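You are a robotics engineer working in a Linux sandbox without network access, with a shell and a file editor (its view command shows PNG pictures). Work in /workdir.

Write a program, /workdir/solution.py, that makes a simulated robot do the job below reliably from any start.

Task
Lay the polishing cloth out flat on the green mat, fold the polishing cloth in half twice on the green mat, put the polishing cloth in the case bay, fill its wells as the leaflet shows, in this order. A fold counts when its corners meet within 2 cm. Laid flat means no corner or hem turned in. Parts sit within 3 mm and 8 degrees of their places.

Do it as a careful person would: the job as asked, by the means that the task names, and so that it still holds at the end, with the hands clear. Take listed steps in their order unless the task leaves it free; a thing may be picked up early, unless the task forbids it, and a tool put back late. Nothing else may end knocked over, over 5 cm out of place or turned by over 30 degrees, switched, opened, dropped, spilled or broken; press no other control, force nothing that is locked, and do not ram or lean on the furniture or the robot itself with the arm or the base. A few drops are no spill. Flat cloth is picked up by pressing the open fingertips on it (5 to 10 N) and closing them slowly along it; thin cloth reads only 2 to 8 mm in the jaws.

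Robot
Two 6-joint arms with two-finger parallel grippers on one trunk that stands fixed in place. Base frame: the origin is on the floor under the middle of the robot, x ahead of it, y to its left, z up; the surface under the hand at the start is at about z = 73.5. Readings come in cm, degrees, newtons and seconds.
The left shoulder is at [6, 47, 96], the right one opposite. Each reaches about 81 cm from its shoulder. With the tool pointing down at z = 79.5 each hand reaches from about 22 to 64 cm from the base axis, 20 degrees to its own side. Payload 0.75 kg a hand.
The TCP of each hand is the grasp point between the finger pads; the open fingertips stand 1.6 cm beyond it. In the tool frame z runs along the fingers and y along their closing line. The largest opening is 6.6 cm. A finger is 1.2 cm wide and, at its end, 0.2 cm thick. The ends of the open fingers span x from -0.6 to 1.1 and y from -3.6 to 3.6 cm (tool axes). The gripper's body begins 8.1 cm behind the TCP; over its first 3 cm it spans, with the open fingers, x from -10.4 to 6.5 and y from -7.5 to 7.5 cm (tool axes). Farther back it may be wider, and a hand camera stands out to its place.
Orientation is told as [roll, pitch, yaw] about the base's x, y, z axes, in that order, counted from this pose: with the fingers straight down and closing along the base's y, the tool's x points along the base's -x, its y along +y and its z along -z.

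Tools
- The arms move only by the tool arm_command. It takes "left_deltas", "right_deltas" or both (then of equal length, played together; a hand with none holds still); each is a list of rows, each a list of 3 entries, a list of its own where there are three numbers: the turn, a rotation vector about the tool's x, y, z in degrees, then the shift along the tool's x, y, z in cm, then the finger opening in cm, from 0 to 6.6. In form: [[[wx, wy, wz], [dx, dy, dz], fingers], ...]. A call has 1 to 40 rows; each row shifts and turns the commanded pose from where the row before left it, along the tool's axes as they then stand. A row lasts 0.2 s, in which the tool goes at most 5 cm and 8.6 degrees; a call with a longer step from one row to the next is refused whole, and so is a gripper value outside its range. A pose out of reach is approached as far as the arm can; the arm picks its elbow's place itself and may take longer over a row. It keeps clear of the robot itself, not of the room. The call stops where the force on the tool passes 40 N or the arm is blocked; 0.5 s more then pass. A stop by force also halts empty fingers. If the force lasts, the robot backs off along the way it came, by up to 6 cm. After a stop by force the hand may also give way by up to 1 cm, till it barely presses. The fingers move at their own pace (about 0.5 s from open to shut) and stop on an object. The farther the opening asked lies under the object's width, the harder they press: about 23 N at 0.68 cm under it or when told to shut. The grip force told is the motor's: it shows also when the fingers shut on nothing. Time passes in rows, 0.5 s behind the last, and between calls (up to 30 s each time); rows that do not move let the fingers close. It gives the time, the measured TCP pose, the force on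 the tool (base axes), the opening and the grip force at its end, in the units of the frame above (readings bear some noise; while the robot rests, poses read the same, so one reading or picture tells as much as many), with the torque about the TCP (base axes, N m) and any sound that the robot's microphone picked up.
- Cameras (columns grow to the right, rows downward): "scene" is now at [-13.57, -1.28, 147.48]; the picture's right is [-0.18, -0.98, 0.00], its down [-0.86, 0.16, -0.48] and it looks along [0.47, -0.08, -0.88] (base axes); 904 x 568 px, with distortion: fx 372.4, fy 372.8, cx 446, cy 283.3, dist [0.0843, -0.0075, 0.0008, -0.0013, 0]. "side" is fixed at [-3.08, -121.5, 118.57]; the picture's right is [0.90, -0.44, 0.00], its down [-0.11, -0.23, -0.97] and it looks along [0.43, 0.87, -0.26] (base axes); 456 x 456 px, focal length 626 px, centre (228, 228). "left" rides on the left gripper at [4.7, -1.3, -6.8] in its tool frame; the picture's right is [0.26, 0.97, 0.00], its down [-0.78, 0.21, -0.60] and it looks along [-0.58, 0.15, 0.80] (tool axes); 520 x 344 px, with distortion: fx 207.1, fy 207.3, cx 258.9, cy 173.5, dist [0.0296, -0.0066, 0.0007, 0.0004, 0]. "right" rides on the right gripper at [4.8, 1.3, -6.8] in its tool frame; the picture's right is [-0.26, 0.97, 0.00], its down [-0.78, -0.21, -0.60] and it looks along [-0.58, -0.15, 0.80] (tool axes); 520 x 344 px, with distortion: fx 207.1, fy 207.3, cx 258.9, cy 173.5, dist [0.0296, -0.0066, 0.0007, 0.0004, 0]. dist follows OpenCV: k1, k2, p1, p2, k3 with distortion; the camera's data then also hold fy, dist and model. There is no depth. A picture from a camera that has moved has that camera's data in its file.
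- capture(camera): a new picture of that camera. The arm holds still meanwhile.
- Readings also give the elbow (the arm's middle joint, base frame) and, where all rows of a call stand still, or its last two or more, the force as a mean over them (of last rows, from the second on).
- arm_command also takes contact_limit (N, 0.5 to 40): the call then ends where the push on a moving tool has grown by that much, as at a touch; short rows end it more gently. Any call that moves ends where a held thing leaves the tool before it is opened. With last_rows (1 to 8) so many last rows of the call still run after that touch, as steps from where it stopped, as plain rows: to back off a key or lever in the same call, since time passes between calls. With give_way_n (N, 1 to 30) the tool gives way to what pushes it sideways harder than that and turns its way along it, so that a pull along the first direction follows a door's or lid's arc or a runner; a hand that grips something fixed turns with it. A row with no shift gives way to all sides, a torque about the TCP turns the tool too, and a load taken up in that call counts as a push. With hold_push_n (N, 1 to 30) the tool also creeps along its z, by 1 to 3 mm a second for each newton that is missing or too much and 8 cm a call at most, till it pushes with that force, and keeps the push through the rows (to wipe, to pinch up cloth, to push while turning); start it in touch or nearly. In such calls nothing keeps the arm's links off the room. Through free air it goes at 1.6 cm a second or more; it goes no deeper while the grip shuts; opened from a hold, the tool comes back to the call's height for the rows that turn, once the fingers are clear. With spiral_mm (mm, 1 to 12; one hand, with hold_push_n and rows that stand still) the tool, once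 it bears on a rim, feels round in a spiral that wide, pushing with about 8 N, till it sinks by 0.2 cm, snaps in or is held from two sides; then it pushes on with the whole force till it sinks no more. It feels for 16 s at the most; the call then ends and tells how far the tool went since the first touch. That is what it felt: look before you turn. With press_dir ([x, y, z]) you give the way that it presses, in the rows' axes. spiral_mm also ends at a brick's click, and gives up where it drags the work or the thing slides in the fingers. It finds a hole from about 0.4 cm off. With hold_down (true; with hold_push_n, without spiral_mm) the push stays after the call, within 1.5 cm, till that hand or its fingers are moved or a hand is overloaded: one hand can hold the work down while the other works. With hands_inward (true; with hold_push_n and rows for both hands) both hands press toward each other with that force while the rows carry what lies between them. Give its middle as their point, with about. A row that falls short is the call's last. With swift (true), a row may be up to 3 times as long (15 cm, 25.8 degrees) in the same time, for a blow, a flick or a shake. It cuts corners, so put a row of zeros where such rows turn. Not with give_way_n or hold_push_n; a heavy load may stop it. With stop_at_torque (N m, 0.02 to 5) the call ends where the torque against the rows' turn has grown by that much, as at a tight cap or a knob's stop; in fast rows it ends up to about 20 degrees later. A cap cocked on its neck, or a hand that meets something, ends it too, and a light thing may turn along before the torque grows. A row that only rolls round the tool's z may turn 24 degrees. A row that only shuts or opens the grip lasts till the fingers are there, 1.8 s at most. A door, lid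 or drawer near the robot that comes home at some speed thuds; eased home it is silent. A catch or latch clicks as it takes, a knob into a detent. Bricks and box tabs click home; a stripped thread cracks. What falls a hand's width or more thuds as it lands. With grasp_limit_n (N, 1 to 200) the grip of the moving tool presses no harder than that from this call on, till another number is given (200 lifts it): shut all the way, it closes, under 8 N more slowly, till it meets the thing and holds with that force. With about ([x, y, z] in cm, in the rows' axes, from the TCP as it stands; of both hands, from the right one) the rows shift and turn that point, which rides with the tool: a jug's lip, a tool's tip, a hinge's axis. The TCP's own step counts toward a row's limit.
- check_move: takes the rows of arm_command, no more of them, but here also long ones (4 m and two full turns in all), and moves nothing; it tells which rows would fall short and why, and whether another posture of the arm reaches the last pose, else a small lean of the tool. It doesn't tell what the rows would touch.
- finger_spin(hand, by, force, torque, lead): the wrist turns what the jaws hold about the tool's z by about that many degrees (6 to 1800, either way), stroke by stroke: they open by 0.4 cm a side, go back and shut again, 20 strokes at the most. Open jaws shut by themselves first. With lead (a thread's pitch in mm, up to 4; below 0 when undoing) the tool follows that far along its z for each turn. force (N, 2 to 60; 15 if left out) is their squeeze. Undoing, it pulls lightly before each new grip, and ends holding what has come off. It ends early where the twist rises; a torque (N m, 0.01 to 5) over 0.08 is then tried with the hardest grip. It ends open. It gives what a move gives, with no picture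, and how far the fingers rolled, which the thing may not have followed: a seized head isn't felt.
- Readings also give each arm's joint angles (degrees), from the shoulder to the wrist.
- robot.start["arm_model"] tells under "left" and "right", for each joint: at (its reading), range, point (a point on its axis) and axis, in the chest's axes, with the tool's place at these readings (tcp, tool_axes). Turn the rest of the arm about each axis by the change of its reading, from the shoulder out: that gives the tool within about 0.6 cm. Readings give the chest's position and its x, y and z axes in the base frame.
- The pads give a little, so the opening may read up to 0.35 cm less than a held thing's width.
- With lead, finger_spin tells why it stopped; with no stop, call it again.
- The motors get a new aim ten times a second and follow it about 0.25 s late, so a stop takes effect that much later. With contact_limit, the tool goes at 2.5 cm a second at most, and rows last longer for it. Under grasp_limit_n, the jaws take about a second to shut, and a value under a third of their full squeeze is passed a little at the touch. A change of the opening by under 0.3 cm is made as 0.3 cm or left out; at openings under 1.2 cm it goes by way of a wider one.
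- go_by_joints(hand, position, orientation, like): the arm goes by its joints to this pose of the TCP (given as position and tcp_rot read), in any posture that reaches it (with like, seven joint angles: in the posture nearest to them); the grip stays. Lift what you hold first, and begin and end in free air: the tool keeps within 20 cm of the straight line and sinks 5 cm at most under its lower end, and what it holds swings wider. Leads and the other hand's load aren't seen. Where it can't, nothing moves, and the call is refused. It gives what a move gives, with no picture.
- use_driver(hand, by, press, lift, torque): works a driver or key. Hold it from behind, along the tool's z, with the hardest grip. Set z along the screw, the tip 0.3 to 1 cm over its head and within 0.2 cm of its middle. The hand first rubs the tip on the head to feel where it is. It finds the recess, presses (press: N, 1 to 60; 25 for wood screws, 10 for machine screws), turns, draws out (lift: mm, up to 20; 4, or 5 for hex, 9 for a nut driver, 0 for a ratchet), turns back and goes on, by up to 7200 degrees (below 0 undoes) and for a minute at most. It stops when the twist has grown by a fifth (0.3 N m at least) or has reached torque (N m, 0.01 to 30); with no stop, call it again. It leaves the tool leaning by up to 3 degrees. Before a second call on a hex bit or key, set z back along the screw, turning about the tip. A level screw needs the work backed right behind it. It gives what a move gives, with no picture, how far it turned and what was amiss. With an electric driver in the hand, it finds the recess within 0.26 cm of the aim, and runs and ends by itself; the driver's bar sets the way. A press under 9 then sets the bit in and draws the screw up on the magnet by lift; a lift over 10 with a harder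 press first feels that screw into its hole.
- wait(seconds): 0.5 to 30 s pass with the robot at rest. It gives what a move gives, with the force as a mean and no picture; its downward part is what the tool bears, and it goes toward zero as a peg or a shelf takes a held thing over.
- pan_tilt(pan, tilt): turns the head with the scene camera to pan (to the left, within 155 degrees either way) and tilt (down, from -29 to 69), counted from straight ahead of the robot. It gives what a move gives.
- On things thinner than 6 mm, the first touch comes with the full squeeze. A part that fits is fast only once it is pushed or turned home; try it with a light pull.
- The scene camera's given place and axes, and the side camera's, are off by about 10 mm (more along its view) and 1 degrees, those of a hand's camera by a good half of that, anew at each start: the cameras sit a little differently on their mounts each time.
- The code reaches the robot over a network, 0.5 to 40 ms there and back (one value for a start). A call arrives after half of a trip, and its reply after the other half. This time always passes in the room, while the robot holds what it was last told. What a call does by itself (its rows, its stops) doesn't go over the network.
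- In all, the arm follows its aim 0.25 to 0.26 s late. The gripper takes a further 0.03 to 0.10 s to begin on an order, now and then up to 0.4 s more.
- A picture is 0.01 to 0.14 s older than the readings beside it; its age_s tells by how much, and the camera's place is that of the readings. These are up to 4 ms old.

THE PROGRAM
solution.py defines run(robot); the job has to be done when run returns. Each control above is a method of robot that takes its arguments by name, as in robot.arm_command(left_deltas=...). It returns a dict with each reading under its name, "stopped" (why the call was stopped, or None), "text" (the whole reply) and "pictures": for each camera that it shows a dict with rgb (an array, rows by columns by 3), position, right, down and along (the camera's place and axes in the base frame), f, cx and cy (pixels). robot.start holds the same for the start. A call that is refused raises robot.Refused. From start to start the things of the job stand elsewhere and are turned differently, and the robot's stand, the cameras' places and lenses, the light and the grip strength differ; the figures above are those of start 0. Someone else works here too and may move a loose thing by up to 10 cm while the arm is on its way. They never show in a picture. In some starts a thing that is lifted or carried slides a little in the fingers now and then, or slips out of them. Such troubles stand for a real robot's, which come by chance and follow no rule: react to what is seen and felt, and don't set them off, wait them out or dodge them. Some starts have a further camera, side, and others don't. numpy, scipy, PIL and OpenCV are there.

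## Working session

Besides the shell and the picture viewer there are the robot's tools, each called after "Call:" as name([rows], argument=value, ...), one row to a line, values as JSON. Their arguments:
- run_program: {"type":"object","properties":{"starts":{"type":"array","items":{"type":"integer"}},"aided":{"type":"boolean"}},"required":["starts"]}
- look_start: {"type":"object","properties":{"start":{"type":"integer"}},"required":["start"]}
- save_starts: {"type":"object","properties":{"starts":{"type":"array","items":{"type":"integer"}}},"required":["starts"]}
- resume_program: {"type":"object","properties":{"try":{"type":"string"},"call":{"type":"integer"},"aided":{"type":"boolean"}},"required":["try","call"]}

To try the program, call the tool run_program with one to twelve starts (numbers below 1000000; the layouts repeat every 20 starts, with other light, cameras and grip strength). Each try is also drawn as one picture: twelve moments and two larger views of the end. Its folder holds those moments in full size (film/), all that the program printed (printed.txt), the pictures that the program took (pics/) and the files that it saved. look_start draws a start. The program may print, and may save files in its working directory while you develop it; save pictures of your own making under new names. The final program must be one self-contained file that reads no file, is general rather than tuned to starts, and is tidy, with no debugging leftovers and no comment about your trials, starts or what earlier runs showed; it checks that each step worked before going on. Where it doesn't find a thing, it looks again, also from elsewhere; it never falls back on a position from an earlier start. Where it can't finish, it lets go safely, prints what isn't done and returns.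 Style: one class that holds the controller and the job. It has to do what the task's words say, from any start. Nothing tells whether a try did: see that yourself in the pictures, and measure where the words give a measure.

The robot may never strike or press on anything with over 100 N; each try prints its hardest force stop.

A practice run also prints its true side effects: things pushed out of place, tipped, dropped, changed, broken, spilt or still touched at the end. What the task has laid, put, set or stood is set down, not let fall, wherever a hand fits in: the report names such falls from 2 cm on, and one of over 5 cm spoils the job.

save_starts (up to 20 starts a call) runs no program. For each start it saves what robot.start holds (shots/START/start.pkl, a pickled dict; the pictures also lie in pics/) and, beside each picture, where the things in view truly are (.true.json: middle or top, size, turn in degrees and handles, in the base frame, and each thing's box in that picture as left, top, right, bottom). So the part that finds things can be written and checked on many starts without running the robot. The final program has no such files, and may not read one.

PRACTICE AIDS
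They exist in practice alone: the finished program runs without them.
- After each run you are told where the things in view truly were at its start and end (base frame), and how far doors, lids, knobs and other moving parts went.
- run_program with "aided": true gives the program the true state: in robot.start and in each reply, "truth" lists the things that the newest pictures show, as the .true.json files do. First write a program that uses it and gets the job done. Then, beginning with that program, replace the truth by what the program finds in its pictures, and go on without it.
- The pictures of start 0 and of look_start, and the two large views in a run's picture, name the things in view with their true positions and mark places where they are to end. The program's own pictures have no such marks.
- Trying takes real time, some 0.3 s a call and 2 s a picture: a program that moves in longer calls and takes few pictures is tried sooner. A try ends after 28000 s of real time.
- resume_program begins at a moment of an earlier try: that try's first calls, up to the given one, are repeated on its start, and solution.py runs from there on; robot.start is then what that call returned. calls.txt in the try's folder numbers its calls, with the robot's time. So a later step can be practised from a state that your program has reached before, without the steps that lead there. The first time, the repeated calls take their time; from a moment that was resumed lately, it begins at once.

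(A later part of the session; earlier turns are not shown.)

```bash
cd /workdir; cat src/70_parts.py; cat dev.py
```

```text
    # ------------------------------------------------------ filling the wells

    @staticmethod
    def tips_on(name, foot, axes):
        """Where the fingertips are when a tool with these axes holds a part that stands at foot."""
        return foot + UP * (PARTS[name]["grip"] + 0.8 * -axes[2, 2]) + axes[:, 2] * 0.8

    @staticmethod
    def width_of(name):
        return 2 * max(radius for _, _, radius, _ in PARTS[name]["bands"])

    def grasp_axes(self, name, foot, lean, spare):
        """The tool's axes, with this lean, that hold the part at foot best clear of the others; or None."""
        options = []
        for change in range(-100, 101, 10):
            axes = tool_axes(self.bearing("right", foot) + change, lean)
            tips = self.tips_on(name, foot, axes)
            if all(self.reaches("right", tips + UP * z, axes) for z in (-1, 4)):
                room = self.clearance(tips, axes, self.width_of(name) + spare, [name])
                options.append((min(room, spare / 2) - abs(change) / 100, axes))
        return max(options, key=lambda option: option[0])[1] if options else None

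    def part_from_hand(self, name, reach):
        """Place a part anew by the right hand's picture; False if it is not within reach of where it was."""
        camera = self.look("right")
        foot, likeness = self.search_part(camera, self.colour_maps(camera), name,
                                          self.places[name][0] + grid(reach, reach, 0.3))
        self.trace("%s seen %.2f moved %s" % (name, likeness, foot - self.places[name][0]), [])
        if likeness > 0.4:
            self.places[name] = (foot, UP)
        return likeness > 0.4

    def take_part(self, name):
        """Grip a standing part with the lean that its well needs, and lift it; False if it is not held."""
        hand, part = "right", PARTS[name]
        lean = next((lean for lean in range(0, 46, 3) if self.grasp_axes(name, self.seat(name) + UP, lean, 1) is not None), None)
        axes = None if lean is None else self.grasp_axes(name, self.places[name][0], lean, 2)
        if axes is None:
            return False
        over = part["bands"][-1][1] - part["grip"] + 1.6
        opening = self.width_of(name) + 2

        def tips(height):
            return self.tips_on(name, self.places[name][0], axes) + UP * height

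        self.approach({hand: (at_height(tips(0), TRAVEL_Z - 2), axes)}, OPEN)
        if not self.part_from_hand(name, 4):
            return False
        self.move(hand, tips(over + 0.8), axes, opening)
        self.steer({hand: (tips(over), axes)})
        if not self.part_from_hand(name, 1.5):
            return False
        for height in np.r_[np.arange(over - 0.5, 0.3, -1.1), 0.2, 0]:
            self.steer({hand: (tips(height), axes)})
        self.trace("at part, off %s" % (self.pose(hand)[0] - tips(0)), [hand])
        self.grip({hand: [0, 0, 0]})
        point, turned = self.pose(hand)
        foot, upright = turned.T @ (self.places[name][0] - point), turned.T @ UP
        upright = unit(upright * vec(1, 0, 1))
        self.held = (foot * vec(1, 0, 1), upright)
        self.move(hand, at_height(self.aim(hand)[0], TRAVEL_Z - 3 + part["grip"]), step=2.5)
        self.trace("lifted", [hand])
        del self.places[name]
        self.lean = lean
        return self.holds_part(name)

    def holds_part(self, name):
        if self.reading["right_opening"] < self.width_of(name) * 0.6:
            self.held = None
        return self.held is not None

    def held_place(self):
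        point, axes = self.pose("right")
        return point + axes @ self.held[0], axes @ self.held[1]

    def holding_pose(self, foot, axes):
        """The hand's pose, near these axes, that holds the part upright with its foot there."""
        axis = axes @ self.held[1]
        axes = turn(unit(np.cross(axis, UP)) * np.degrees(np.arccos(np.clip(axis[2], -1, 1)))) @ axes
        return foot - axes @ self.held[0], axes

    def hold_over(self, seat, heights, axes):
        for height in heights:
            self.steer({"right": self.holding_pose(seat + UP * (WELL_DEPTH + height), axes)})

    def lower_into(self, seat):
        """Lower the held part into its well till it meets something; gives how high over its seat it then is.

        The joints stick and slip under small corrections but repeat a whole stroke well, so the stroke
        is rehearsed over the well till it ends at its middle, and only then carried through.
        """
        hand, mark = "right", seat + UP * (WELL_DEPTH + 0.55)
        end, axes = self.aim(hand)
        end = end + mark - self.held_place()[0]
        out = self.bearing(hand, seat)
        aside = UP * 2.4 - toward(out) * 0.9 + toward(out + 90) * 1.1

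        def stroke(depth):
            self.play(self.route([{hand: (point, axes, None)} for point in
                                  (end + UP * 2, end + aside, end + aside, end + UP * 1.6, end - UP * depth)], 0.55))

        log = []
        for count in range(6):
            stroke(0)
            miss = self.held_place()[0] - mark
            log.append("%s F%.0f" % (miss.round(2), self.reading["right_ft_force"][2]))
            end = end - miss * (1 if count < 2 else 0.6)
            if norm(miss[:2]) < 0.08 and count:
                break
        free, end = self.reading[hand + "_ft_force"][2], end - toward(out) * 0.14  # the wrist trails outward
        stroke(1.1)
        for count in range(11):
            miss, push = self.held_place()[0] - seat, self.reading[hand + "_ft_force"][2] - free
            log.append("%s F%.0f" % (miss.round(2), self.reading["right_ft_force"][2]))
            on_rim = miss[2] > WELL_DEPTH - 0.45
            if count > 4 if on_rim else push > 7:
                break
            shift = UP * np.clip((push - 4) / 12, -0.3, 0.3) - unit(at_height(miss, 0)) * 0.25 if on_rim else -UP * 0.4
            self.move(hand, self.aim(hand)[0] + shift)
        self.trace("lowered " + " ".join(log), [])
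        return self.held_place()[0][2] - seat[2]

    def has_room(self, name, point, axes):
        """Whether the hand, holding that part, gets to this pose clear of the other parts."""
        return self.reaches("right", point, axes, 1) and self.clearance(point, axes, self.width_of(name), [name]) > -0.3

    def aim_at_well(self, name):
        """Bring the held part down over its well, looking three times; False if it is lost or cannot be aimed."""
        hand, seat = "right", self.seat(name)
        axes = self.grasp_axes(name, seat + UP, self.lean, 1.2)
        if axes is None:
            return False
        point = at_height(self.holding_pose(seat, axes)[0], TRAVEL_Z - 3 + PARTS[name]["grip"]) - toward(yaw_of(axes)) * 2
        high = self.leaning(hand, point, yaw_of(axes), self.lean)
        self.approach({hand: (point, axes if high is None else high)}, 0)
        if not (self.holds_part(name) and self.look_at_case((16, 8, 3, 2), (1, 1, 0.5, 1.2, 1.2, 1.5), name)):
            return False
        self.debug(name, "high")
        point, upright = self.holding_pose(seat, axes)
        if norm(rotvec(upright @ axes.T)) > 12 and not self.has_room(name, point, upright):
            return False
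        self.move(hand, point + UP * (WELL_DEPTH + 6), upright, step=2)
        self.hold_over(seat, (5, 4.5), axes)
        if not self.look_at_case((7, 3, 2), (0.5, 0.5, 0.15, 0.3, 0.3, 0.7), name, 0.25):
            return False
        self.hold_over(seat, (3.3, 2.4), axes)
        seen = self.look_at_case((3, 2), (0.2, 0.2, 0, 0, 0, 0.3), name, 0.25)
        self.debug(name, "low")
        return seen and self.holds_part(name)

    def insert_part(self, name):
        """Stand the held part in its well and let go; False if it is lost or does not go in."""
        for _ in range(3):
            if self.aim_at_well(name) and self.lower_into(self.seat(name)) < 0.8 and self.holds_part(name):
                self.release_part()
                return True
            self.rise()
            if not self.holds_part(name):
                break
            self.survey(name)
        return False

    def stand_back(self, name, home):
        """Stand the held part where it was, or on the mat if the hand has no room there."""
        poses = [self.holding_pose(foot, tool_axes(self.bearing("right", foot) + change, self.lean))
                 for foot in (home, self.on_mat(-8, -11), self.on_mat(2, -11)) for change in (0, 30, -30, 60)]
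        point, axes = next((pose for pose in poses if self.has_room(name, *pose)), poses[0])
        self.approach({"right": (point + UP * 2.5, axes)}, None)
        for height in (1.5, 0.7, 0.2, -0.1, -0.2):
            self.steer({"right": (point + UP * height, axes)})
        self.release_part()

    def rise(self):
        start, turned = self.pose("right")
        for height in (0.5, 1.5, 3, 5):
            self.steer({"right": (start + UP * height, turned)})
        self.move("right", self.aim("right")[0] + UP * 4)

    def release_part(self):
        self.grip({"right": [self.reading["right_opening"] + 1.3] * 2})
        self.held = None
        self.rise()
import glob,sys,time,pickle
_src=''.join(open(f).read() for f in sorted(glob.glob('/workdir/src/[0-9]*.py')))
exec(compile(_src,'/workdir/tmp/all.py','exec'))
try: open('/workdir/tmp/all.py','w').write(_src)
except OSError: pass
np.set_printoptions(precision=2,suppress=True,linewidth=200)
def rpy(R): return Rotation.from_matrix(R@TOOL_DOWN).as_euler('xyz',degrees=True)
import builtins
def print(*a,**k):
    with open('log.txt','a') as f: builtins.print(*a,**k,file=f)
class Spy:
    """Robot wrapper that keeps the truth and prints stops."""
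    def __init__(s,robot):
        s.r=robot; s.start=robot.start; s.Refused=robot.Refused; s.truth=robot.start.get('truth'); s.n=0; s.clock=0
    def __getattr__(s,name):
        def call(**kw):
            r=getattr(s.r,name)(**kw); s.n+=1; s.clock=r.get('clock',s.clock)
            if name=='capture' and 'truth' in r: s.truth=r['truth']
            if r.get('stopped'): print(f'  [{s.n}] STOP',r['stopped'][:160])
            if name=='arm_command':
                for l in r['text'].split('\n'):
                    if not l.startswith(('left_','right_','clock','chest','head','left joints allow','right joints allow','truth','stops so far')) and not r.get('stopped') and l.strip(): print(f'  [{s.n}] TEXT',l[:250])
            return r
        return call
class Dev(Job):
    def __init__(s,robot):
        super().__init__(Spy(robot)); s.k=0
    def thing(s,name):
        for t in s.robot.truth or []:
            if t['name']==name: return t
    def show(s,h,tag=''):
        r=s.reading; p,R=s.pose(h); a,B=s.aim(h)
        print(f"[{s.robot.n}] {tag} t={r['clock']} {h} aim {a} {rpy(B).round()} off {p-a} F {r[h+'_ft_force']} op {r[h+'_opening']} gf {r[h+'_grip_force']}")
    def offset(s):
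        t=s.thing('green mat'); return s.mat-np.array(t['top']) if t else np.zeros(3)
    def corners(s):
        t=s.thing('polishing cloth'); return t and np.array(t['own_corners'])+s.offset()
    def topview(s,cam,x0=-26,x1=24,y0=-44,y1=46,res=0.125,z=73.8):
        X=np.stack(np.meshgrid(np.arange(x1,x0,-res)+s.mat[0],np.arange(y1,y0,-res)+s.mat[1],[z],indexing='ij'),-1)[:,:,0]
        im=np.clip(s.sample(cam['rgb'],s.project(cam,X)),0,255).astype(np.uint8)[...,::-1].copy()
        return im,lambda p:(int((s.mat[1]+y1-p[1])/res),int((s.mat[0]+x1-p[0])/res))
    def snap(s,tag,cam=None,marks=()):
        cam=cam or s.look('scene'); im,px=s.topview(cam); c=s.corners(); t=s.thing('polishing cloth')
        if c is not None:
            for i,p in enumerate(c): cv2.circle(im,px(p),2,(255,0,0),-1); cv2.putText(im,str(i),px(p),0,.5,(255,255,255))
            print(f'[{s.robot.n}] SNAP {s.k} {tag} t={s.robot.clock}',(c-s.mat).round(1).tolist(),'top',t['top_z'],'open',t['lies_open'])
        for p,d in marks: cv2.circle(im,px(p),5,(0,255,255) if d<1.2 else (0,0,255),1)
        cv2.putText(im,f'{s.k} {tag}',(3,16),0,.6,(0,255,255),2); cv2.imwrite(f'top_{s.k:02d}.png',im)
        pickle.dump((tag,dict(cam,rgb=np.clip(cam['rgb'],0,255).astype(np.uint8)),s.mat,s.mat_axes,c,t),open(f'snap_{s.k:02d}.pkl','wb')); s.k+=1
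        pickle.dump(({k:v for k,v in s.__dict__.items() if k not in('robot','scene_cam','last_camera') and not callable(v)},s.robot.n,s.robot.truth),open(f'state_{s.k-1:02d}.pkl','wb'))
        return cam
    @classmethod
    def restore(cls,robot,folder,k):
        s=cls.__new__(cls); d,n,t=pickle.load(open(f'/workdir/runs/{folder}/state_{k:02d}.pkl','rb')); s.__dict__.update(dict(dict(places={},seated=[],case=None,case_axes=np.eye(3),held=None,lean=0,lowest_at=None,true_corner=False),**d)); s.robot=Spy(robot); s.robot.n=n; s.robot.truth=t
        for h in HANDS:
            if norm(s.pose(h)[0]-s.aim(h)[0])>3: s.command[h]=s.read_tcp(h)
        return s
    def setup(s):
        s.park(); assert s.calibrate_head()
        for h in HANDS: assert s.calibrate_arm(h); print(h,s.mount[h][0]-s.told_mount[h][0],[e for _,e in s.arm_errors[h]])
        print('mat',s.mat,rotvec(s.mat_axes),'offset',s.offset(),'head',s.head_error,s.gains)
    def side(s,tag):
        try: cv2.imwrite(f'side_{tag}.png',np.asarray(s.robot.capture(camera='side')['pictures']['side']['rgb'])[...,::-1])
        except Exception as e: pass
    def trace(s,tag,hands):
        r=s.reading
        print(f"[{s.robot.n}] {tag} t={r['clock']}",*[f"| {h[0]} at {(s.pose(h)[0]-s.mat).round(1)} lag {(s.aim(h)[0]-s.pose(h)[0]).round(1)} yaw {yaw_of(s.pose(h)[1]):.0f} lean {np.degrees(np.arccos(-s.pose(h)[1][2,2])):.0f} F {r[h+'_ft_force']} op {r[h+'_opening']} gf {r[h+'_grip_force']}" for h in hands])
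        if tag in ('hang',): s.side(f'{s.robot.n:03d}')
    def scene_views(s):
        for cam in super().scene_views():
            s.scene_cam=cam; yield cam
    def see_cloth(s):
        r=super().see_cloth(); cam=s.scene_cam
        s.snap('see',cam,[(k['tip'],s.corner_doubt(k)) for k in r['corners']] if r else ())
        if r: print('    area %.0f sides %.1f %.1f over %.1f'%(r['area'],*r['sides'],s.overhang(r)),*[f"| {(k['tip']-s.mat)[:2].round(1)} y{k['yaw']:.0f} a{k['angle']:.0f} b{k['blunt']:.1f} r{k['runs'][0]:.0f},{k['runs'][1]:.0f} d{s.corner_doubt(k):.1f}" for k in r['corners'][:4]])
        return r
    def shot(s,h,tag,centre=None,half=55,zoom=3):
        """Upright close-up from a hand's camera, saved as cu_NN.png."""
        cam=s.look(h); c=s.project(cam,s.pose(h)[0] if centre is None else centre)
        im=cv2.getRectSubPix(np.clip(255*(cam['rgb']/255)**0.7,0,255).astype(np.uint8),(2*half,2*half),tuple(np.clip(c,0,519).astype(float)))[::-1,::-1,::-1]
        im=cv2.resize(im,(250,250),interpolation=cv2.INTER_CUBIC); cv2.putText(im,tag,(3,14),0,.45,(0,255,255))
        cv2.imwrite(f'cu_{len(glob.glob("cu_*.png")):02d}.png',im)
    def look_away(s):
        s.park(); s.robot.pan_tilt(pan=150,tilt=-20)
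def variant():
    import os
    n=len(glob.glob('/workdir/tmp/var_*')); open(f'/workdir/tmp/var_{n}','w').close(); return n
def near(cs,p): return min(cs,key=lambda k:norm((k['tip']-p)[:2]))
def view(s,name,tag,centre,half=14):
    """Crop of half cm round a point from any camera, saved as a close-up."""
    cam=s.camera_of(s.robot.capture(camera=name)['pictures'][name]) if name=='side' else s.look(name)
    c=s.project(cam,centre); n=int(cam['lens'][0,0]*half/((centre-cam['at'])@cam['axes'][:,2]))
    im=cv2.getRectSubPix(np.clip(255*(cam['rgb']/255)**0.8,0,255).astype(np.uint8),(2*n,2*n),tuple(c.astype(float)))[...,::-1]
    if name in HANDS: im=im[::-1,::-1]
    im=cv2.resize(im,(250,250),interpolation=cv2.INTER_CUBIC); cv2.putText(im,tag,(3,14),0,.45,(0,255,255))
    cv2.imwrite(f'cu_{len(glob.glob("cu_*.png")):02d}.png',im)
def spread(s):
    c=s.corners(); print('SPREAD 3d %.2f 2d %.2f'%(norm(c[:,None]-c[None]).max(),norm((c[:,None]-c[None])[...,:2]).max()))
def truth(s):
    s.robot.capture(camera='scene'); return s.corners()
def save_pic(s,cam,tag):
    pickle.dump((dict(cam,rgb=np.clip(cam['rgb'],0,255).astype(np.uint8)),s.mat,s.mat_axes,s.corners(),s.reading[cam['name']+'_opening'] if cam['name'] in HANDS else 0),open(f'pic_{tag}.pkl','wb'))
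def _debug(s,name,tag):
    cam=s.last_camera; im=np.clip(255*(cam['rgb']/255)**0.8,0,255).astype(np.uint8)[...,::-1].copy(); im=cv2.resize(im,None,fx=2,fy=2,interpolation=cv2.INTER_CUBIC)
    dot=lambda P,c:[cv2.circle(im,tuple((q*2+.5).round().astype(int).tolist()),0,c,-1) for q in np.clip(s.project(cam,P),-9,999)]
    for e in s.case_edges(cam): dot(e[0],(0,255,255))
    p,R=s.pose_behind(cam); f,a=p+R@s.held[0],R@s.held[1]; ring=np.array([turn(a*t)@unit(np.cross(a,vec(1,0,0))) for t in range(0,360,10)])
    for z,r,_ in PARTS[name].get("rings",((0,1.2,0),(8.8,.2,0))): dot(f+a*z+ring*r,(255,0,255))
    im=im[::-1,::-1][190:,330:730].copy(); cv2.putText(im,name+' '+tag,(3,14),0,.5,(0,255,255)); cv2.imwrite(f'cu_{len(glob.glob("cu_*.png")):02d}.png',im)
    pickle.dump((name,tag,dict(cam,rgb=np.clip(cam['rgb'],0,255).astype(np.uint8)),{k:v for k,v in s.__dict__.items() if k not in('robot','last_camera','scene_cam') and not callable(v)}),open(f'dbg_{len(glob.glob("dbg_*.pkl")):02d}.pkl','wb'))
Dev.debug=_debug
def parts_truth(s):
    s.robot.capture(camera='scene'); c=s.thing('optics care case')
    print('case',c and (c['centre'],c['yaw']),*[(t['name'][:7],(np.array(t['centre'])-(c['centre'] if c else 0))[:2].round(1).tolist(),t['foot_top_z'][0],t['tilt']) for t in s.robot.truth if t['name'] in ('lens spray','dust blower','swab tube','dusting brush','grease pot','colour filter')])
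def jac(s,h):
    m=s.robot.start['arm_model'][h]; q=np.array(s.reading[h+'_joint angles'])-m['at']; R=np.eye(3); t=np.zeros(3); cols=[]; p=s.read_tcp(h)[0]-s.robot.start['chest position']
    for i in range(7):
        a=R@np.array(m['axis'][i],float); o=R@np.array(m['point'][i],float)+t
        if i!=2: cols.append(np.r_[np.cross(a,p-o)*np.pi/180,a])
        D=turn(a*q[i]); R=D@R; t=D@(t-o)+o
    return np.array(cols).T
_play=Job.play
def play(s,rows,**o):
    r=_play(s,rows,**o)
    if getattr(s,'jlog',None) is not None:
        h='right'; p,R=s.read_tcp(h); c,C=s.command[h]; J=jac(s,h)
        s.jlog.append((s.robot.n,np.array(s.reading[h+'_joint angles'])[[0,1,3,4,5,6]],np.linalg.solve(J,np.r_[c-p,rotvec(C@R.T)]),J,p,R,s.reading[h+'_ft_force']))
    return r
Dev.play=play
import os
START=int(os.getcwd().split('start')[-1]) if 'start' in os.getcwd() else int(os.environ.get('START',0))
def report(s,tag,sight):
    c=s.corners(); c=c[np.argsort([heading(p-c.mean(0))%360 for p in c])]
    print('R',tag,'a%.0f'%sight['area'],'lnrf',norm(np.roll(c,-1,0)-c).round(1),'diag',norm(c[:2]-c[2:]).round(1),'z',(c[:,2]-MAT_Z).round(1),'top %.1f'%(s.thing('polishing cloth')['top_z']-MAT_Z),'over %.1f'%s.overhang(sight),'#%d'%(s.k-1))
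def hems(s,tag=''):
    c=s.corners(); c=c[np.argsort([wrap(heading(p-c.mean(0))+45) for p in c])]
    print('HEMS',tag,'near right far left',norm(np.roll(c,-1,0)-c).round(1),'z',(c[:,2]-MAT_Z).round(1),'x',(c[:,0]-s.mat[0]).round(1))
def strip_report(s,sight):
    c=s.corners(); c=c[np.argsort(c[:,1])]; out=[]
    for pair in (c[2:],c[:2]):
        lo,hi=pair[np.argsort(pair[:,2])]; out.append((hi-lo).round(1))
    print('R fold1 top-lower left',out[0],'right',out[1],'hem',(c.mean(0)-s.mat).round(1),'sides',np.round(sight['sides'],1),'#%d'%(s.k-1))
def square_report(s,across):
    c=s.corners(); d=(c-c.mean(0))@turn(UP*across)
    print('R square along',d[:,0].round(1),'out',d[:,1].round(1),'z',(c[:,2]-MAT_Z).round(1),'SPREAD %.2f'%norm(c[:,None]-c[None]).max(),'#%d'%(s.k-1))
```

```bash
cd /workdir; cat src/60_parts_sight.py
```

```text
    # ------------------------------------------ seeing the case and the parts

    def colour_maps(self, camera):
        """For each colour of the parts and the case, how much each pixel has it; judged against the table's wood."""
        rgb = cv2.GaussianBlur(camera["rgb"], (0, 0), 0.6)
        red, blue = self.chroma(rgb)
        light = np.log(rgb[..., 1] + 4)
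        wood = (abs(red - 0.08) < 0.08) & (abs(blue + 0.23) < 0.09) & (light > 4.4)
        for values, usual in ((red, 0.08), (blue, -0.23), (light, 5.0)):
            values -= np.median(values[wood]) if wood.sum() > 500 else usual
        lit, neutral = above(light, -2.2, 0.4), above(0.27, abs(red), 0.1)
        maps = {"red": above(red + blue, 0.4, 0.3) * above(red, 0.2, 0.15),
                "green": above(-red - blue, 0.35, 0.3) * above(0.15, blue, 0.1) * above(-red, 0.2, 0.15),
                "blue": above(blue - red, 0.6, 0.3) * above(blue, 0.2, 0.1),
                "yellow": above(-blue, 0.3, 0.3) * above(0.25, abs(red), 0.1) * above(light, -0.9, 0.3),
                "brown": above(red - blue, 0.09, 0.1) * above(-light, 0.2, 0.25) * above(0.3, abs(red), 0.1),
                "cool": above(blue - red, 0.15, 0.15) * above(blue, 0.08, 0.08) * lit,
                "dark": above(-light, 0.7, 0.5) * neutral * above(blue, -0.2, 0.1)}
        maps["slate"] = np.maximum(maps["cool"] * neutral, maps["dark"])
        maps["grey"] = maps["cool"] * neutral * above(light, -0.4, 0.3)
        maps["plain"] = np.ones_like(light)
        if camera["name"] in HANDS:
            maps["plain"] -= self.behind_fingers(camera)
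        return {colour: (values * maps["plain"]).astype(np.float32) for colour, values in maps.items()}

    def likeness(self, camera, maps, name, feet, axes):
        """How well a part with these feet and axes fits the picture: about 1 where it is, 0 elsewhere."""
        sunk = CASE_Z - FLOOR_Z if feet[0, 2] == FLOOR_Z else 0
        bands = [(max(low, sunk), high, radius, colour) for low, high, radius, colour in PARTS[name]["bands"] if colour]
        view = unit(camera["at"] - feet - axes * bands[-1][1] / 2)
        end_on = (view * axes).sum(-1)
        near = unit(view - axes * end_on[:, None] + 1e-6)
        frame = np.stack([near, np.cross(axes, near), axes * np.ones_like(near)], 1)
        side_on = np.sqrt(1 - end_on ** 2)
        total, weights = 0, 0

        def seen(colour, points):
            pixels = self.project(camera, feet[:, None] + np.array(points, float) @ frame)
            return self.sample(maps[colour], pixels).mean(1), self.sample(maps["plain"], pixels).mean(1)

        def ring(radius, z, angles):
            return [toward(angle) * radius + UP * z for angle in angles]

        for low, high, radius, colour in bands:
            heights = low + (high - low) * vec(0.2, 0.5, 0.8)
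            patches = [([p for z in heights for p in ring(radius, z, (-55, -15, 15, 55))],
                        [p for z in heights for p in ring(radius + 0.35, z, (-90, 90))], (high - low) * side_on)]
            if high == bands[-1][1]:
                patches.append((ring(radius - 0.2, high, range(0, 360, 30)) + ring(radius / 2, high, range(0, 360, 90)),
                                ring(radius + 0.35, high, range(90, 271, 20)), 1.6 * radius * np.maximum(end_on, 0)))
            if low == 0:
                patches.append((ring(radius, 0.25, (-45, -15, 15, 45)), ring(radius + 0.4, -0.1, (-45, -15, 15, 45)), 0.6))
            for inside, outside, size in patches:
                (match, shown), (spill, _) = seen(colour, inside), seen(colour, outside)
                weight = size * (2 if high == bands[-1][1] else 1)
                total, weights = total + weight * (match - spill * shown), weights + weight * (0.3 + 0.7 * shown)
        return total / weights

    def search_part(self, camera, maps, name, feet, axis=UP):
        """The likeliest of these feet, refined, and its likeness."""
        for step in (0.25, 0.06, None):
            scores = self.likeness(camera, maps, name, feet, axis)
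            foot = feet[scores > scores.max() - 0.01].mean(0) if step is None else feet[scores.argmax()]
            if step:
                feet = foot + grid(5 * step, 5 * step, step)
        return foot, scores.max()

    def in_case(self, x, y, z=CASE_Z):
        return at_height(self.case + self.case_axes @ vec(x, y, 0), z)

    def bay(self):
        return self.in_case(*BAY[:2], FLOOR_Z)

    def search_case(self, camera, maps, centres, yaws):
        """The likeliest of these places of the case by its grey block of wells: (likeness, centre, yaw)."""
        wells = np.array([part["well"] for part in PARTS.values()])
        block = vec(0, -9.8, 0) + grid(9.45, 4.65, 1.55)
        block = block[(norm(block[:, None, :2] - wells[:, :2]) - wells[:, 2]).min(1) > 0.35]
        around = vec(0, -9.8, 0) + grid(10.8, 6, 1.2)
        around = around[(around[:, 0] > 10.5) | (abs(around[:, 1] + 9.8) > 5.5)]
        holes = np.array([vec(x, y, 0) + toward(angle) * radius / 2 for x, y, radius in wells for angle in (0, 120, 240)])
        options = []
        for yaw in yaws:
            grey = [self.sample(maps["grey"], self.project(camera, centres[:, None] + points @ turn(UP * yaw).T)).mean(1)
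                    for points in (block, around, holes)]
            scores = grey[0] - 0.7 * grey[1] - 0.5 * grey[2]
            options.append((scores.max(), centres[scores > scores.max() - 0.005].mean(0), yaw))
        return max(options, key=lambda option: option[0])

    def case_edges(self, camera, focus=None):
        """The rims of the empty wells and of their block; the well of the part named as focus counts most."""
        def grey(colours):
            red, blue = self.chroma(colours)
            return (abs(red) < 0.16) & (blue > -0.1) & (blue < 0.25) & (colours[..., 1] > 50)

        def hole(inside, outside):
            return 1.0 * (grey(outside) & (outside[..., 1] > 1.2 * inside[..., 1]) & (abs(self.chroma(inside)[0]) < 0.25))

        def near_side(inside, outside):
            return 1.0 * (grey(inside) & grey(outside) & (inside[..., 1] > 1.12 * outside[..., 1] + 4))

        def far_side(inside, outside):
            return 1.0 * (grey(inside) & (inside[..., 1] > 80) & ((inside[..., 1] > 1.2 * outside[..., 1])
                          | (self.chroma(inside)[1] - self.chroma(outside)[1] > 0.12)))

        def rim(inside, outside):
            return 1.0 * ((outside[..., 1] > 1.5 * inside[..., 1]) & (self.chroma(outside)[1] < -0.1))

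        edges = []
        for name in (name for name in PARTS if name not in self.seated):
            x, y, radius = PARTS[name]["well"]
            out = np.array([toward(angle) for angle in range(0, 360, 3 if name == focus else 12)])
            edges.append((self.in_case(x, y, FLOOR_Z + WELL_DEPTH) + out * radius, np.cross(UP, out), out, hole))
        for start, end, count in (((10, -15), (10, -4.6), 14), ((10, -4.6), (-10, -4.6), 22), ((-10, -4.6), (-10, -15), 14),
                                  ((-10, -15), (10, -15), 22), ((10, -4.6), (10, 15), 14)):
            strength, z = (rim, CASE_Z + 0.2) if end[1] > 0 else (far_side, CASE_Z)
            start, end = self.in_case(*start, z), self.in_case(*end, z)
            if (camera["at"] - start) @ unit(np.cross(end - start, UP)) > 1:
                strength = near_side
            along = np.tile(end - start, (count, 1))
            edges.append((start + along * np.linspace(0.04, 0.96, count)[:, None], along, np.cross(along, UP), strength))
        return edges

    def covered(self, camera, places):
        """The pixels that the fingers and the parts at {name: (foot, axis)} cover."""
        covered = self.behind_fingers(camera) if camera["name"] in HANDS else np.zeros(camera["rgb"].shape[:2], np.uint8)
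        for name, (foot, axis) in places.items():
            across = unit(np.cross(axis, vec(1, 0.1, 0.2)))
            ring = np.array([turn(axis * angle) @ across for angle in range(0, 360, 30)])
            for low, high, radius, _ in PARTS[name]["bands"]:
                points = np.concatenate([foot + axis * z + ring * (radius + 0.08) for z in (low, high)])
                if name in self.seated:
                    points[:, 2] = np.maximum(points[:, 2], CASE_Z)
                if ((points - camera["at"]) @ camera["axes"][:, 2]).min() > 1:
                    pixels = np.clip(self.project(camera, points), -999, 1999).astype(np.int32)
                    cv2.fillConvexPoly(covered, cv2.convexHull(pixels), 1)
        return covered

    def seat(self, name):
        """Where a part's foot stands in its well."""
        return self.in_case(*PARTS[name]["well"][:2], FLOOR_Z)

    def seats(self):
        return {name: (self.seat(name), UP) for name in self.seated}

    def fit_to_case(self, camera, widths, spread, held=None):
        """The change that puts the camera right by the case's edges, and how many points on them show."""
        places = self.seats()
        if held:
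            point, axes = self.pose_behind(camera)
            places[held] = (point + axes @ self.held[0], axes @ self.held[1])
        plain = 1 - self.covered(camera, places)
        change, seen = self.fit_camera(dict(camera, rgb=camera["rgb"] * plain[..., None]),
                                       self.case_edges(camera, held), widths, spread)
        return change, seen.sum()

    def find_case(self, camera, maps, centres, yaws):
        """Look for the case at these places; False if it does not show."""
        likeness, centre, yaw = self.search_case(camera, maps, centres, yaws)
        if likeness < 0.3:
            return False
        self.case, self.case_axes = centre, turn(UP * yaw)
        change, seen = self.fit_to_case(camera, (5, 3, 2), vec(3, 3, 0, 0, 0, 3))
        if seen >= 30:
            back = turn(-UP * change[5])
            self.case = at_height(camera["at"] + back @ (centre - camera["at"] - change[:3]), CASE_Z)
            self.case_axes = back @ self.case_axes
        self.trace("case %.2f seen %d %s yaw %.1f" % (likeness, seen, self.case - self.mat, rotvec(self.case_axes)[2]), [])
        return True

    def survey(self, held=None, crooked=None):
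        """Find the case and the parts on the table, or crooked in their well; False if the case does not show."""
        for camera in self.scene_views():
            maps = self.colour_maps(camera)
            if self.find_case(camera, maps, self.on_mat(5, -38, CASE_Z) + grid(14, 16, 0.8), range(-40, 41, 5)):
                break
        else:
            return False
        feet = self.on_mat(-2, -34, TABLE_Z) + grid(22, 32, 0.5)
        feet = feet[(np.abs((feet - self.case) @ self.case_axes)[:, :2] > vec(10.5, 15.5)).any(1)]
        self.places = self.seats()
        for name in (name for name in PARTS if name not in self.seated + [held]):
            plain = 1 - self.covered(camera, self.places)
            shown = {colour: values * plain for colour, values in maps.items()}
            foot, likeness = self.search_part(camera, shown, name, feet)
            if likeness <= 0.4 and name == crooked:
                foot, likeness = self.search_part(camera, shown, name, self.seat(name) + grid(3, 3, 0.5))
            self.trace("%s %.2f %s" % (name, likeness, foot - self.mat), [])
            if likeness > 0.4:
                self.places[name] = (foot, UP)
        return True

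    def fit_cylinder(self, view, name):
        """How a part sits between the fingers by the edges of its rings: (foot, axis), or None if they do not show."""
        rgb = cv2.GaussianBlur(view["rgb"], (0, 0), 1)
        level = cv2.GaussianBlur(rgb, (0, 0), 5).mean(-1, keepdims=True) + 12
        gx, gy = (cv2.Sobel(rgb, -1, *order, scale=1 / 8) / level for order in ((1, 0), (0, 1)))
        slopes = np.stack([(gy * gy).mean(-1), -2 * (gx * gy).mean(-1), (gx * gx).mean(-1)], -1)
        foot, axis = self.held
        near = unit(np.cross(axis, np.cross(view["at"] - foot, axis)))
        frame = np.stack([near, np.cross(axis, near), axis])
        arcs = [(z, radius, angle) for z, radius, half in PARTS[name]["rings"]
                for angle in np.linspace(-half, half, 20)]
        weights = np.array([2.0 if z == 0 or half == 180 else 1 for z, _, half in PARTS[name]["rings"]]).repeat(20)
        points = foot + np.array([toward(angle) * radius + UP * z for z, radius, angle in arcs]) @ frame
        along = np.array([toward(angle + 90) for _, _, angle in arcs]) @ frame
        u, v = unit(self.project(view, points + along * 1e-2) - self.project(view, points)).T
        change = np.zeros(4)
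        for halves, counts in (((1.2, 0, 1.6, 24), (25, 1, 17, 17)), ((0.15, 0.1, 0.3, 3), (7, 5, 7, 7)),
                               ((0.05, 0.04, 0.1, 1), (5, 5, 5, 5))):
            steps = np.meshgrid(*(np.linspace(-half, half, count) for half, count in zip(halves, counts)))
            changes = change + np.stack(steps, -1).reshape(-1, 4)
            moved = points @ turn(changes[:, 3:] * vec(0, -1, 0)) + changes[:, None, :3]
            pixels = self.project(view, moved)
            slope = np.sqrt(np.abs((self.sample(slopes, pixels) * np.stack([u * u, u * v, v * v], -1)).sum(-1)))
            slope[:, :20] *= above(pixels[:, 30, 1] - pixels[:, 10, 1], 4, 2)[:, None]  # the ring over it may hide the foot
            scores = slope / (slope + 0.05) @ weights / weights.sum()
            best = (scores - 0.02 * np.minimum(norm(changes / vec(0.5, 0.2, 0.5, 2.5)), 8)).argmax()
            change = changes[best]
        self.trace("held %.2f change %s" % (scores[best], change), [])
        tilt = turn(vec(0, change[3], 0))
        return (tilt @ foot + change[:3], tilt @ axis) if scores[best] > 0.42 else None

    def blower_edges(self, view, foot, axis):
        """The outlines of the held dust blower's stem, bulb and nozzle, where they do not cover each other."""
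        def red(inside, outside):
            inside, outside = (np.add(*self.chroma(colours)) for colours in (inside, outside))
            return 1.0 * ((inside > 0.35) & (outside < inside * 0.45))

        def metal(inside, outside):
            return 1.0 * (np.add(*self.chroma(inside)) < 0.2)

        across = unit(np.cross(vec(0, 1, 0), axis))
        ring = np.array([toward(angle) for angle in range(0, 360, 8)]) @ [across, np.cross(axis, across) * SQUEEZE, axis]
        shapes = [np.concatenate([foot + axis * z + ring * radius for z, radius in piece]) for piece in BLOWER]
        pixels = [self.project(view, shape).astype(np.float32) for shape in shapes]
        hulls, edges = [cv2.convexHull(p, returnPoints=False)[:, 0] for p in pixels], []
        outlines = [p[hull] for p, hull in zip(pixels, hulls)]
        for shape, hull, outline, strength in zip(shapes, hulls, outlines, (red, red, metal)):
            length = np.r_[0, np.cumsum(norm(np.roll(outline, -1, 0) - outline))]
            points = np.stack([np.interp(np.arange(0, length[-1], 3), length[:-1], values, period=length[-1])
                               for values in shape[hull].T], -1)
            along = unit(np.roll(points, -1, 0) - np.roll(points, 1, 0))
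            free = [all(other is outline or cv2.pointPolygonTest(other, tuple(p), True) < -2 for other in outlines)
                    for p in self.project(view, points)]
            if any(free):
                edges.append((points[free], along[free], unit(np.cross(along, points - view["at"]))[free], strength))
        return edges

    def fit_blower(self, view):
        """How the dust blower sits between the fingers, where its bulb may also roll: (foot, axis), or None."""
        middle, axis = self.held[0] + self.held[1] * BULB, self.held[1]
        for widths, pieces in (((18, 10), 2), ((8, 5), 3), ((4, 2), 3)):
            edges = self.blower_edges(view, middle - axis * BULB, axis)[:pieces]
            change, seen = self.fit_camera(dict(view, pivot=middle), edges, widths, vec(0.4, 0.06, 0.4, 6, 10, 0))
            back = turn(-change[3:])
            middle, axis = middle - back @ change[:3], back @ axis
        self.trace("blower %.2f foot %s axis %s" % (seen.mean(), middle - axis * BULB, axis), [])
        return (middle - axis * BULB, axis) if seen.mean() > 0.45 else None

    def place_by_case(self):
        """Look at the case with the right hand to learn that arm's error there; False if it does not show."""
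        for x, y, z in ((-13, -8, 90), (-15, -3, 93), (-11, -13, 88)):
            point = self.in_case(x, y, z)
            axes = self.leaning("right", point, 0)
            if axes is not None:
                self.approach({"right": (point, axes)}, None)
                if self.look_at_case((18, 9, 4, 2), (1, 1, 0.6, 1.5, 1.5, 2)):
                    return True
        return False

    def look_at_case(self, widths, spread, held=None, play=0):
        """Learn the right arm's error anew from the case in its hand's picture; False if too little of it shows.

        The held part is placed anew as well, if it has shifted in the fingers by more than play.
        """
        camera = self.look("right")
        if held:
            view = dict(camera, at=self.mount["right"][0], axes=self.mount["right"][1])
            place = self.fit_cylinder(view, held) if "rings" in PARTS[held] else self.fit_blower(view)
            if place and norm(place[0] - self.held[0]) > play:
                self.held = place
        change, seen = self.fit_to_case(camera, widths, vec(*spread), held)
        self.trace("case seen %d change %s" % (seen, change), [])
        self.last_camera = self.moved(camera, change)
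        if seen >= 25:
            self.note_arm_error("right", camera["read"], self.pose_behind(self.moved(camera, change)))
        return seen >= 25

    def stands_crooked(self, name):
        """Whether the hand's camera, over the well, shows the part off its seat."""
        camera = self.look("right")
        change, seen = self.fit_to_case(camera, (7, 3, 2), vec(0.5, 0.5, 0.15, 0.3, 0.3, 0.7))
        camera = self.moved(camera, change)
        maps = self.colour_maps(camera)
        maps["slate"] -= maps["grey"]
        foot, likeness = self.search_part(camera, maps, name, self.seat(name) + grid(1.2, 1.2, 0.3))
        self.trace("R stands %.2f seen %d like %.2f" % (norm(foot - self.seat(name)), seen, likeness), [])
        return likeness > 0.5 and norm(foot - self.seat(name)) > (1.2 if seen < 25 else 0.7 if "rings" in PARTS[name] else 0.3)
```

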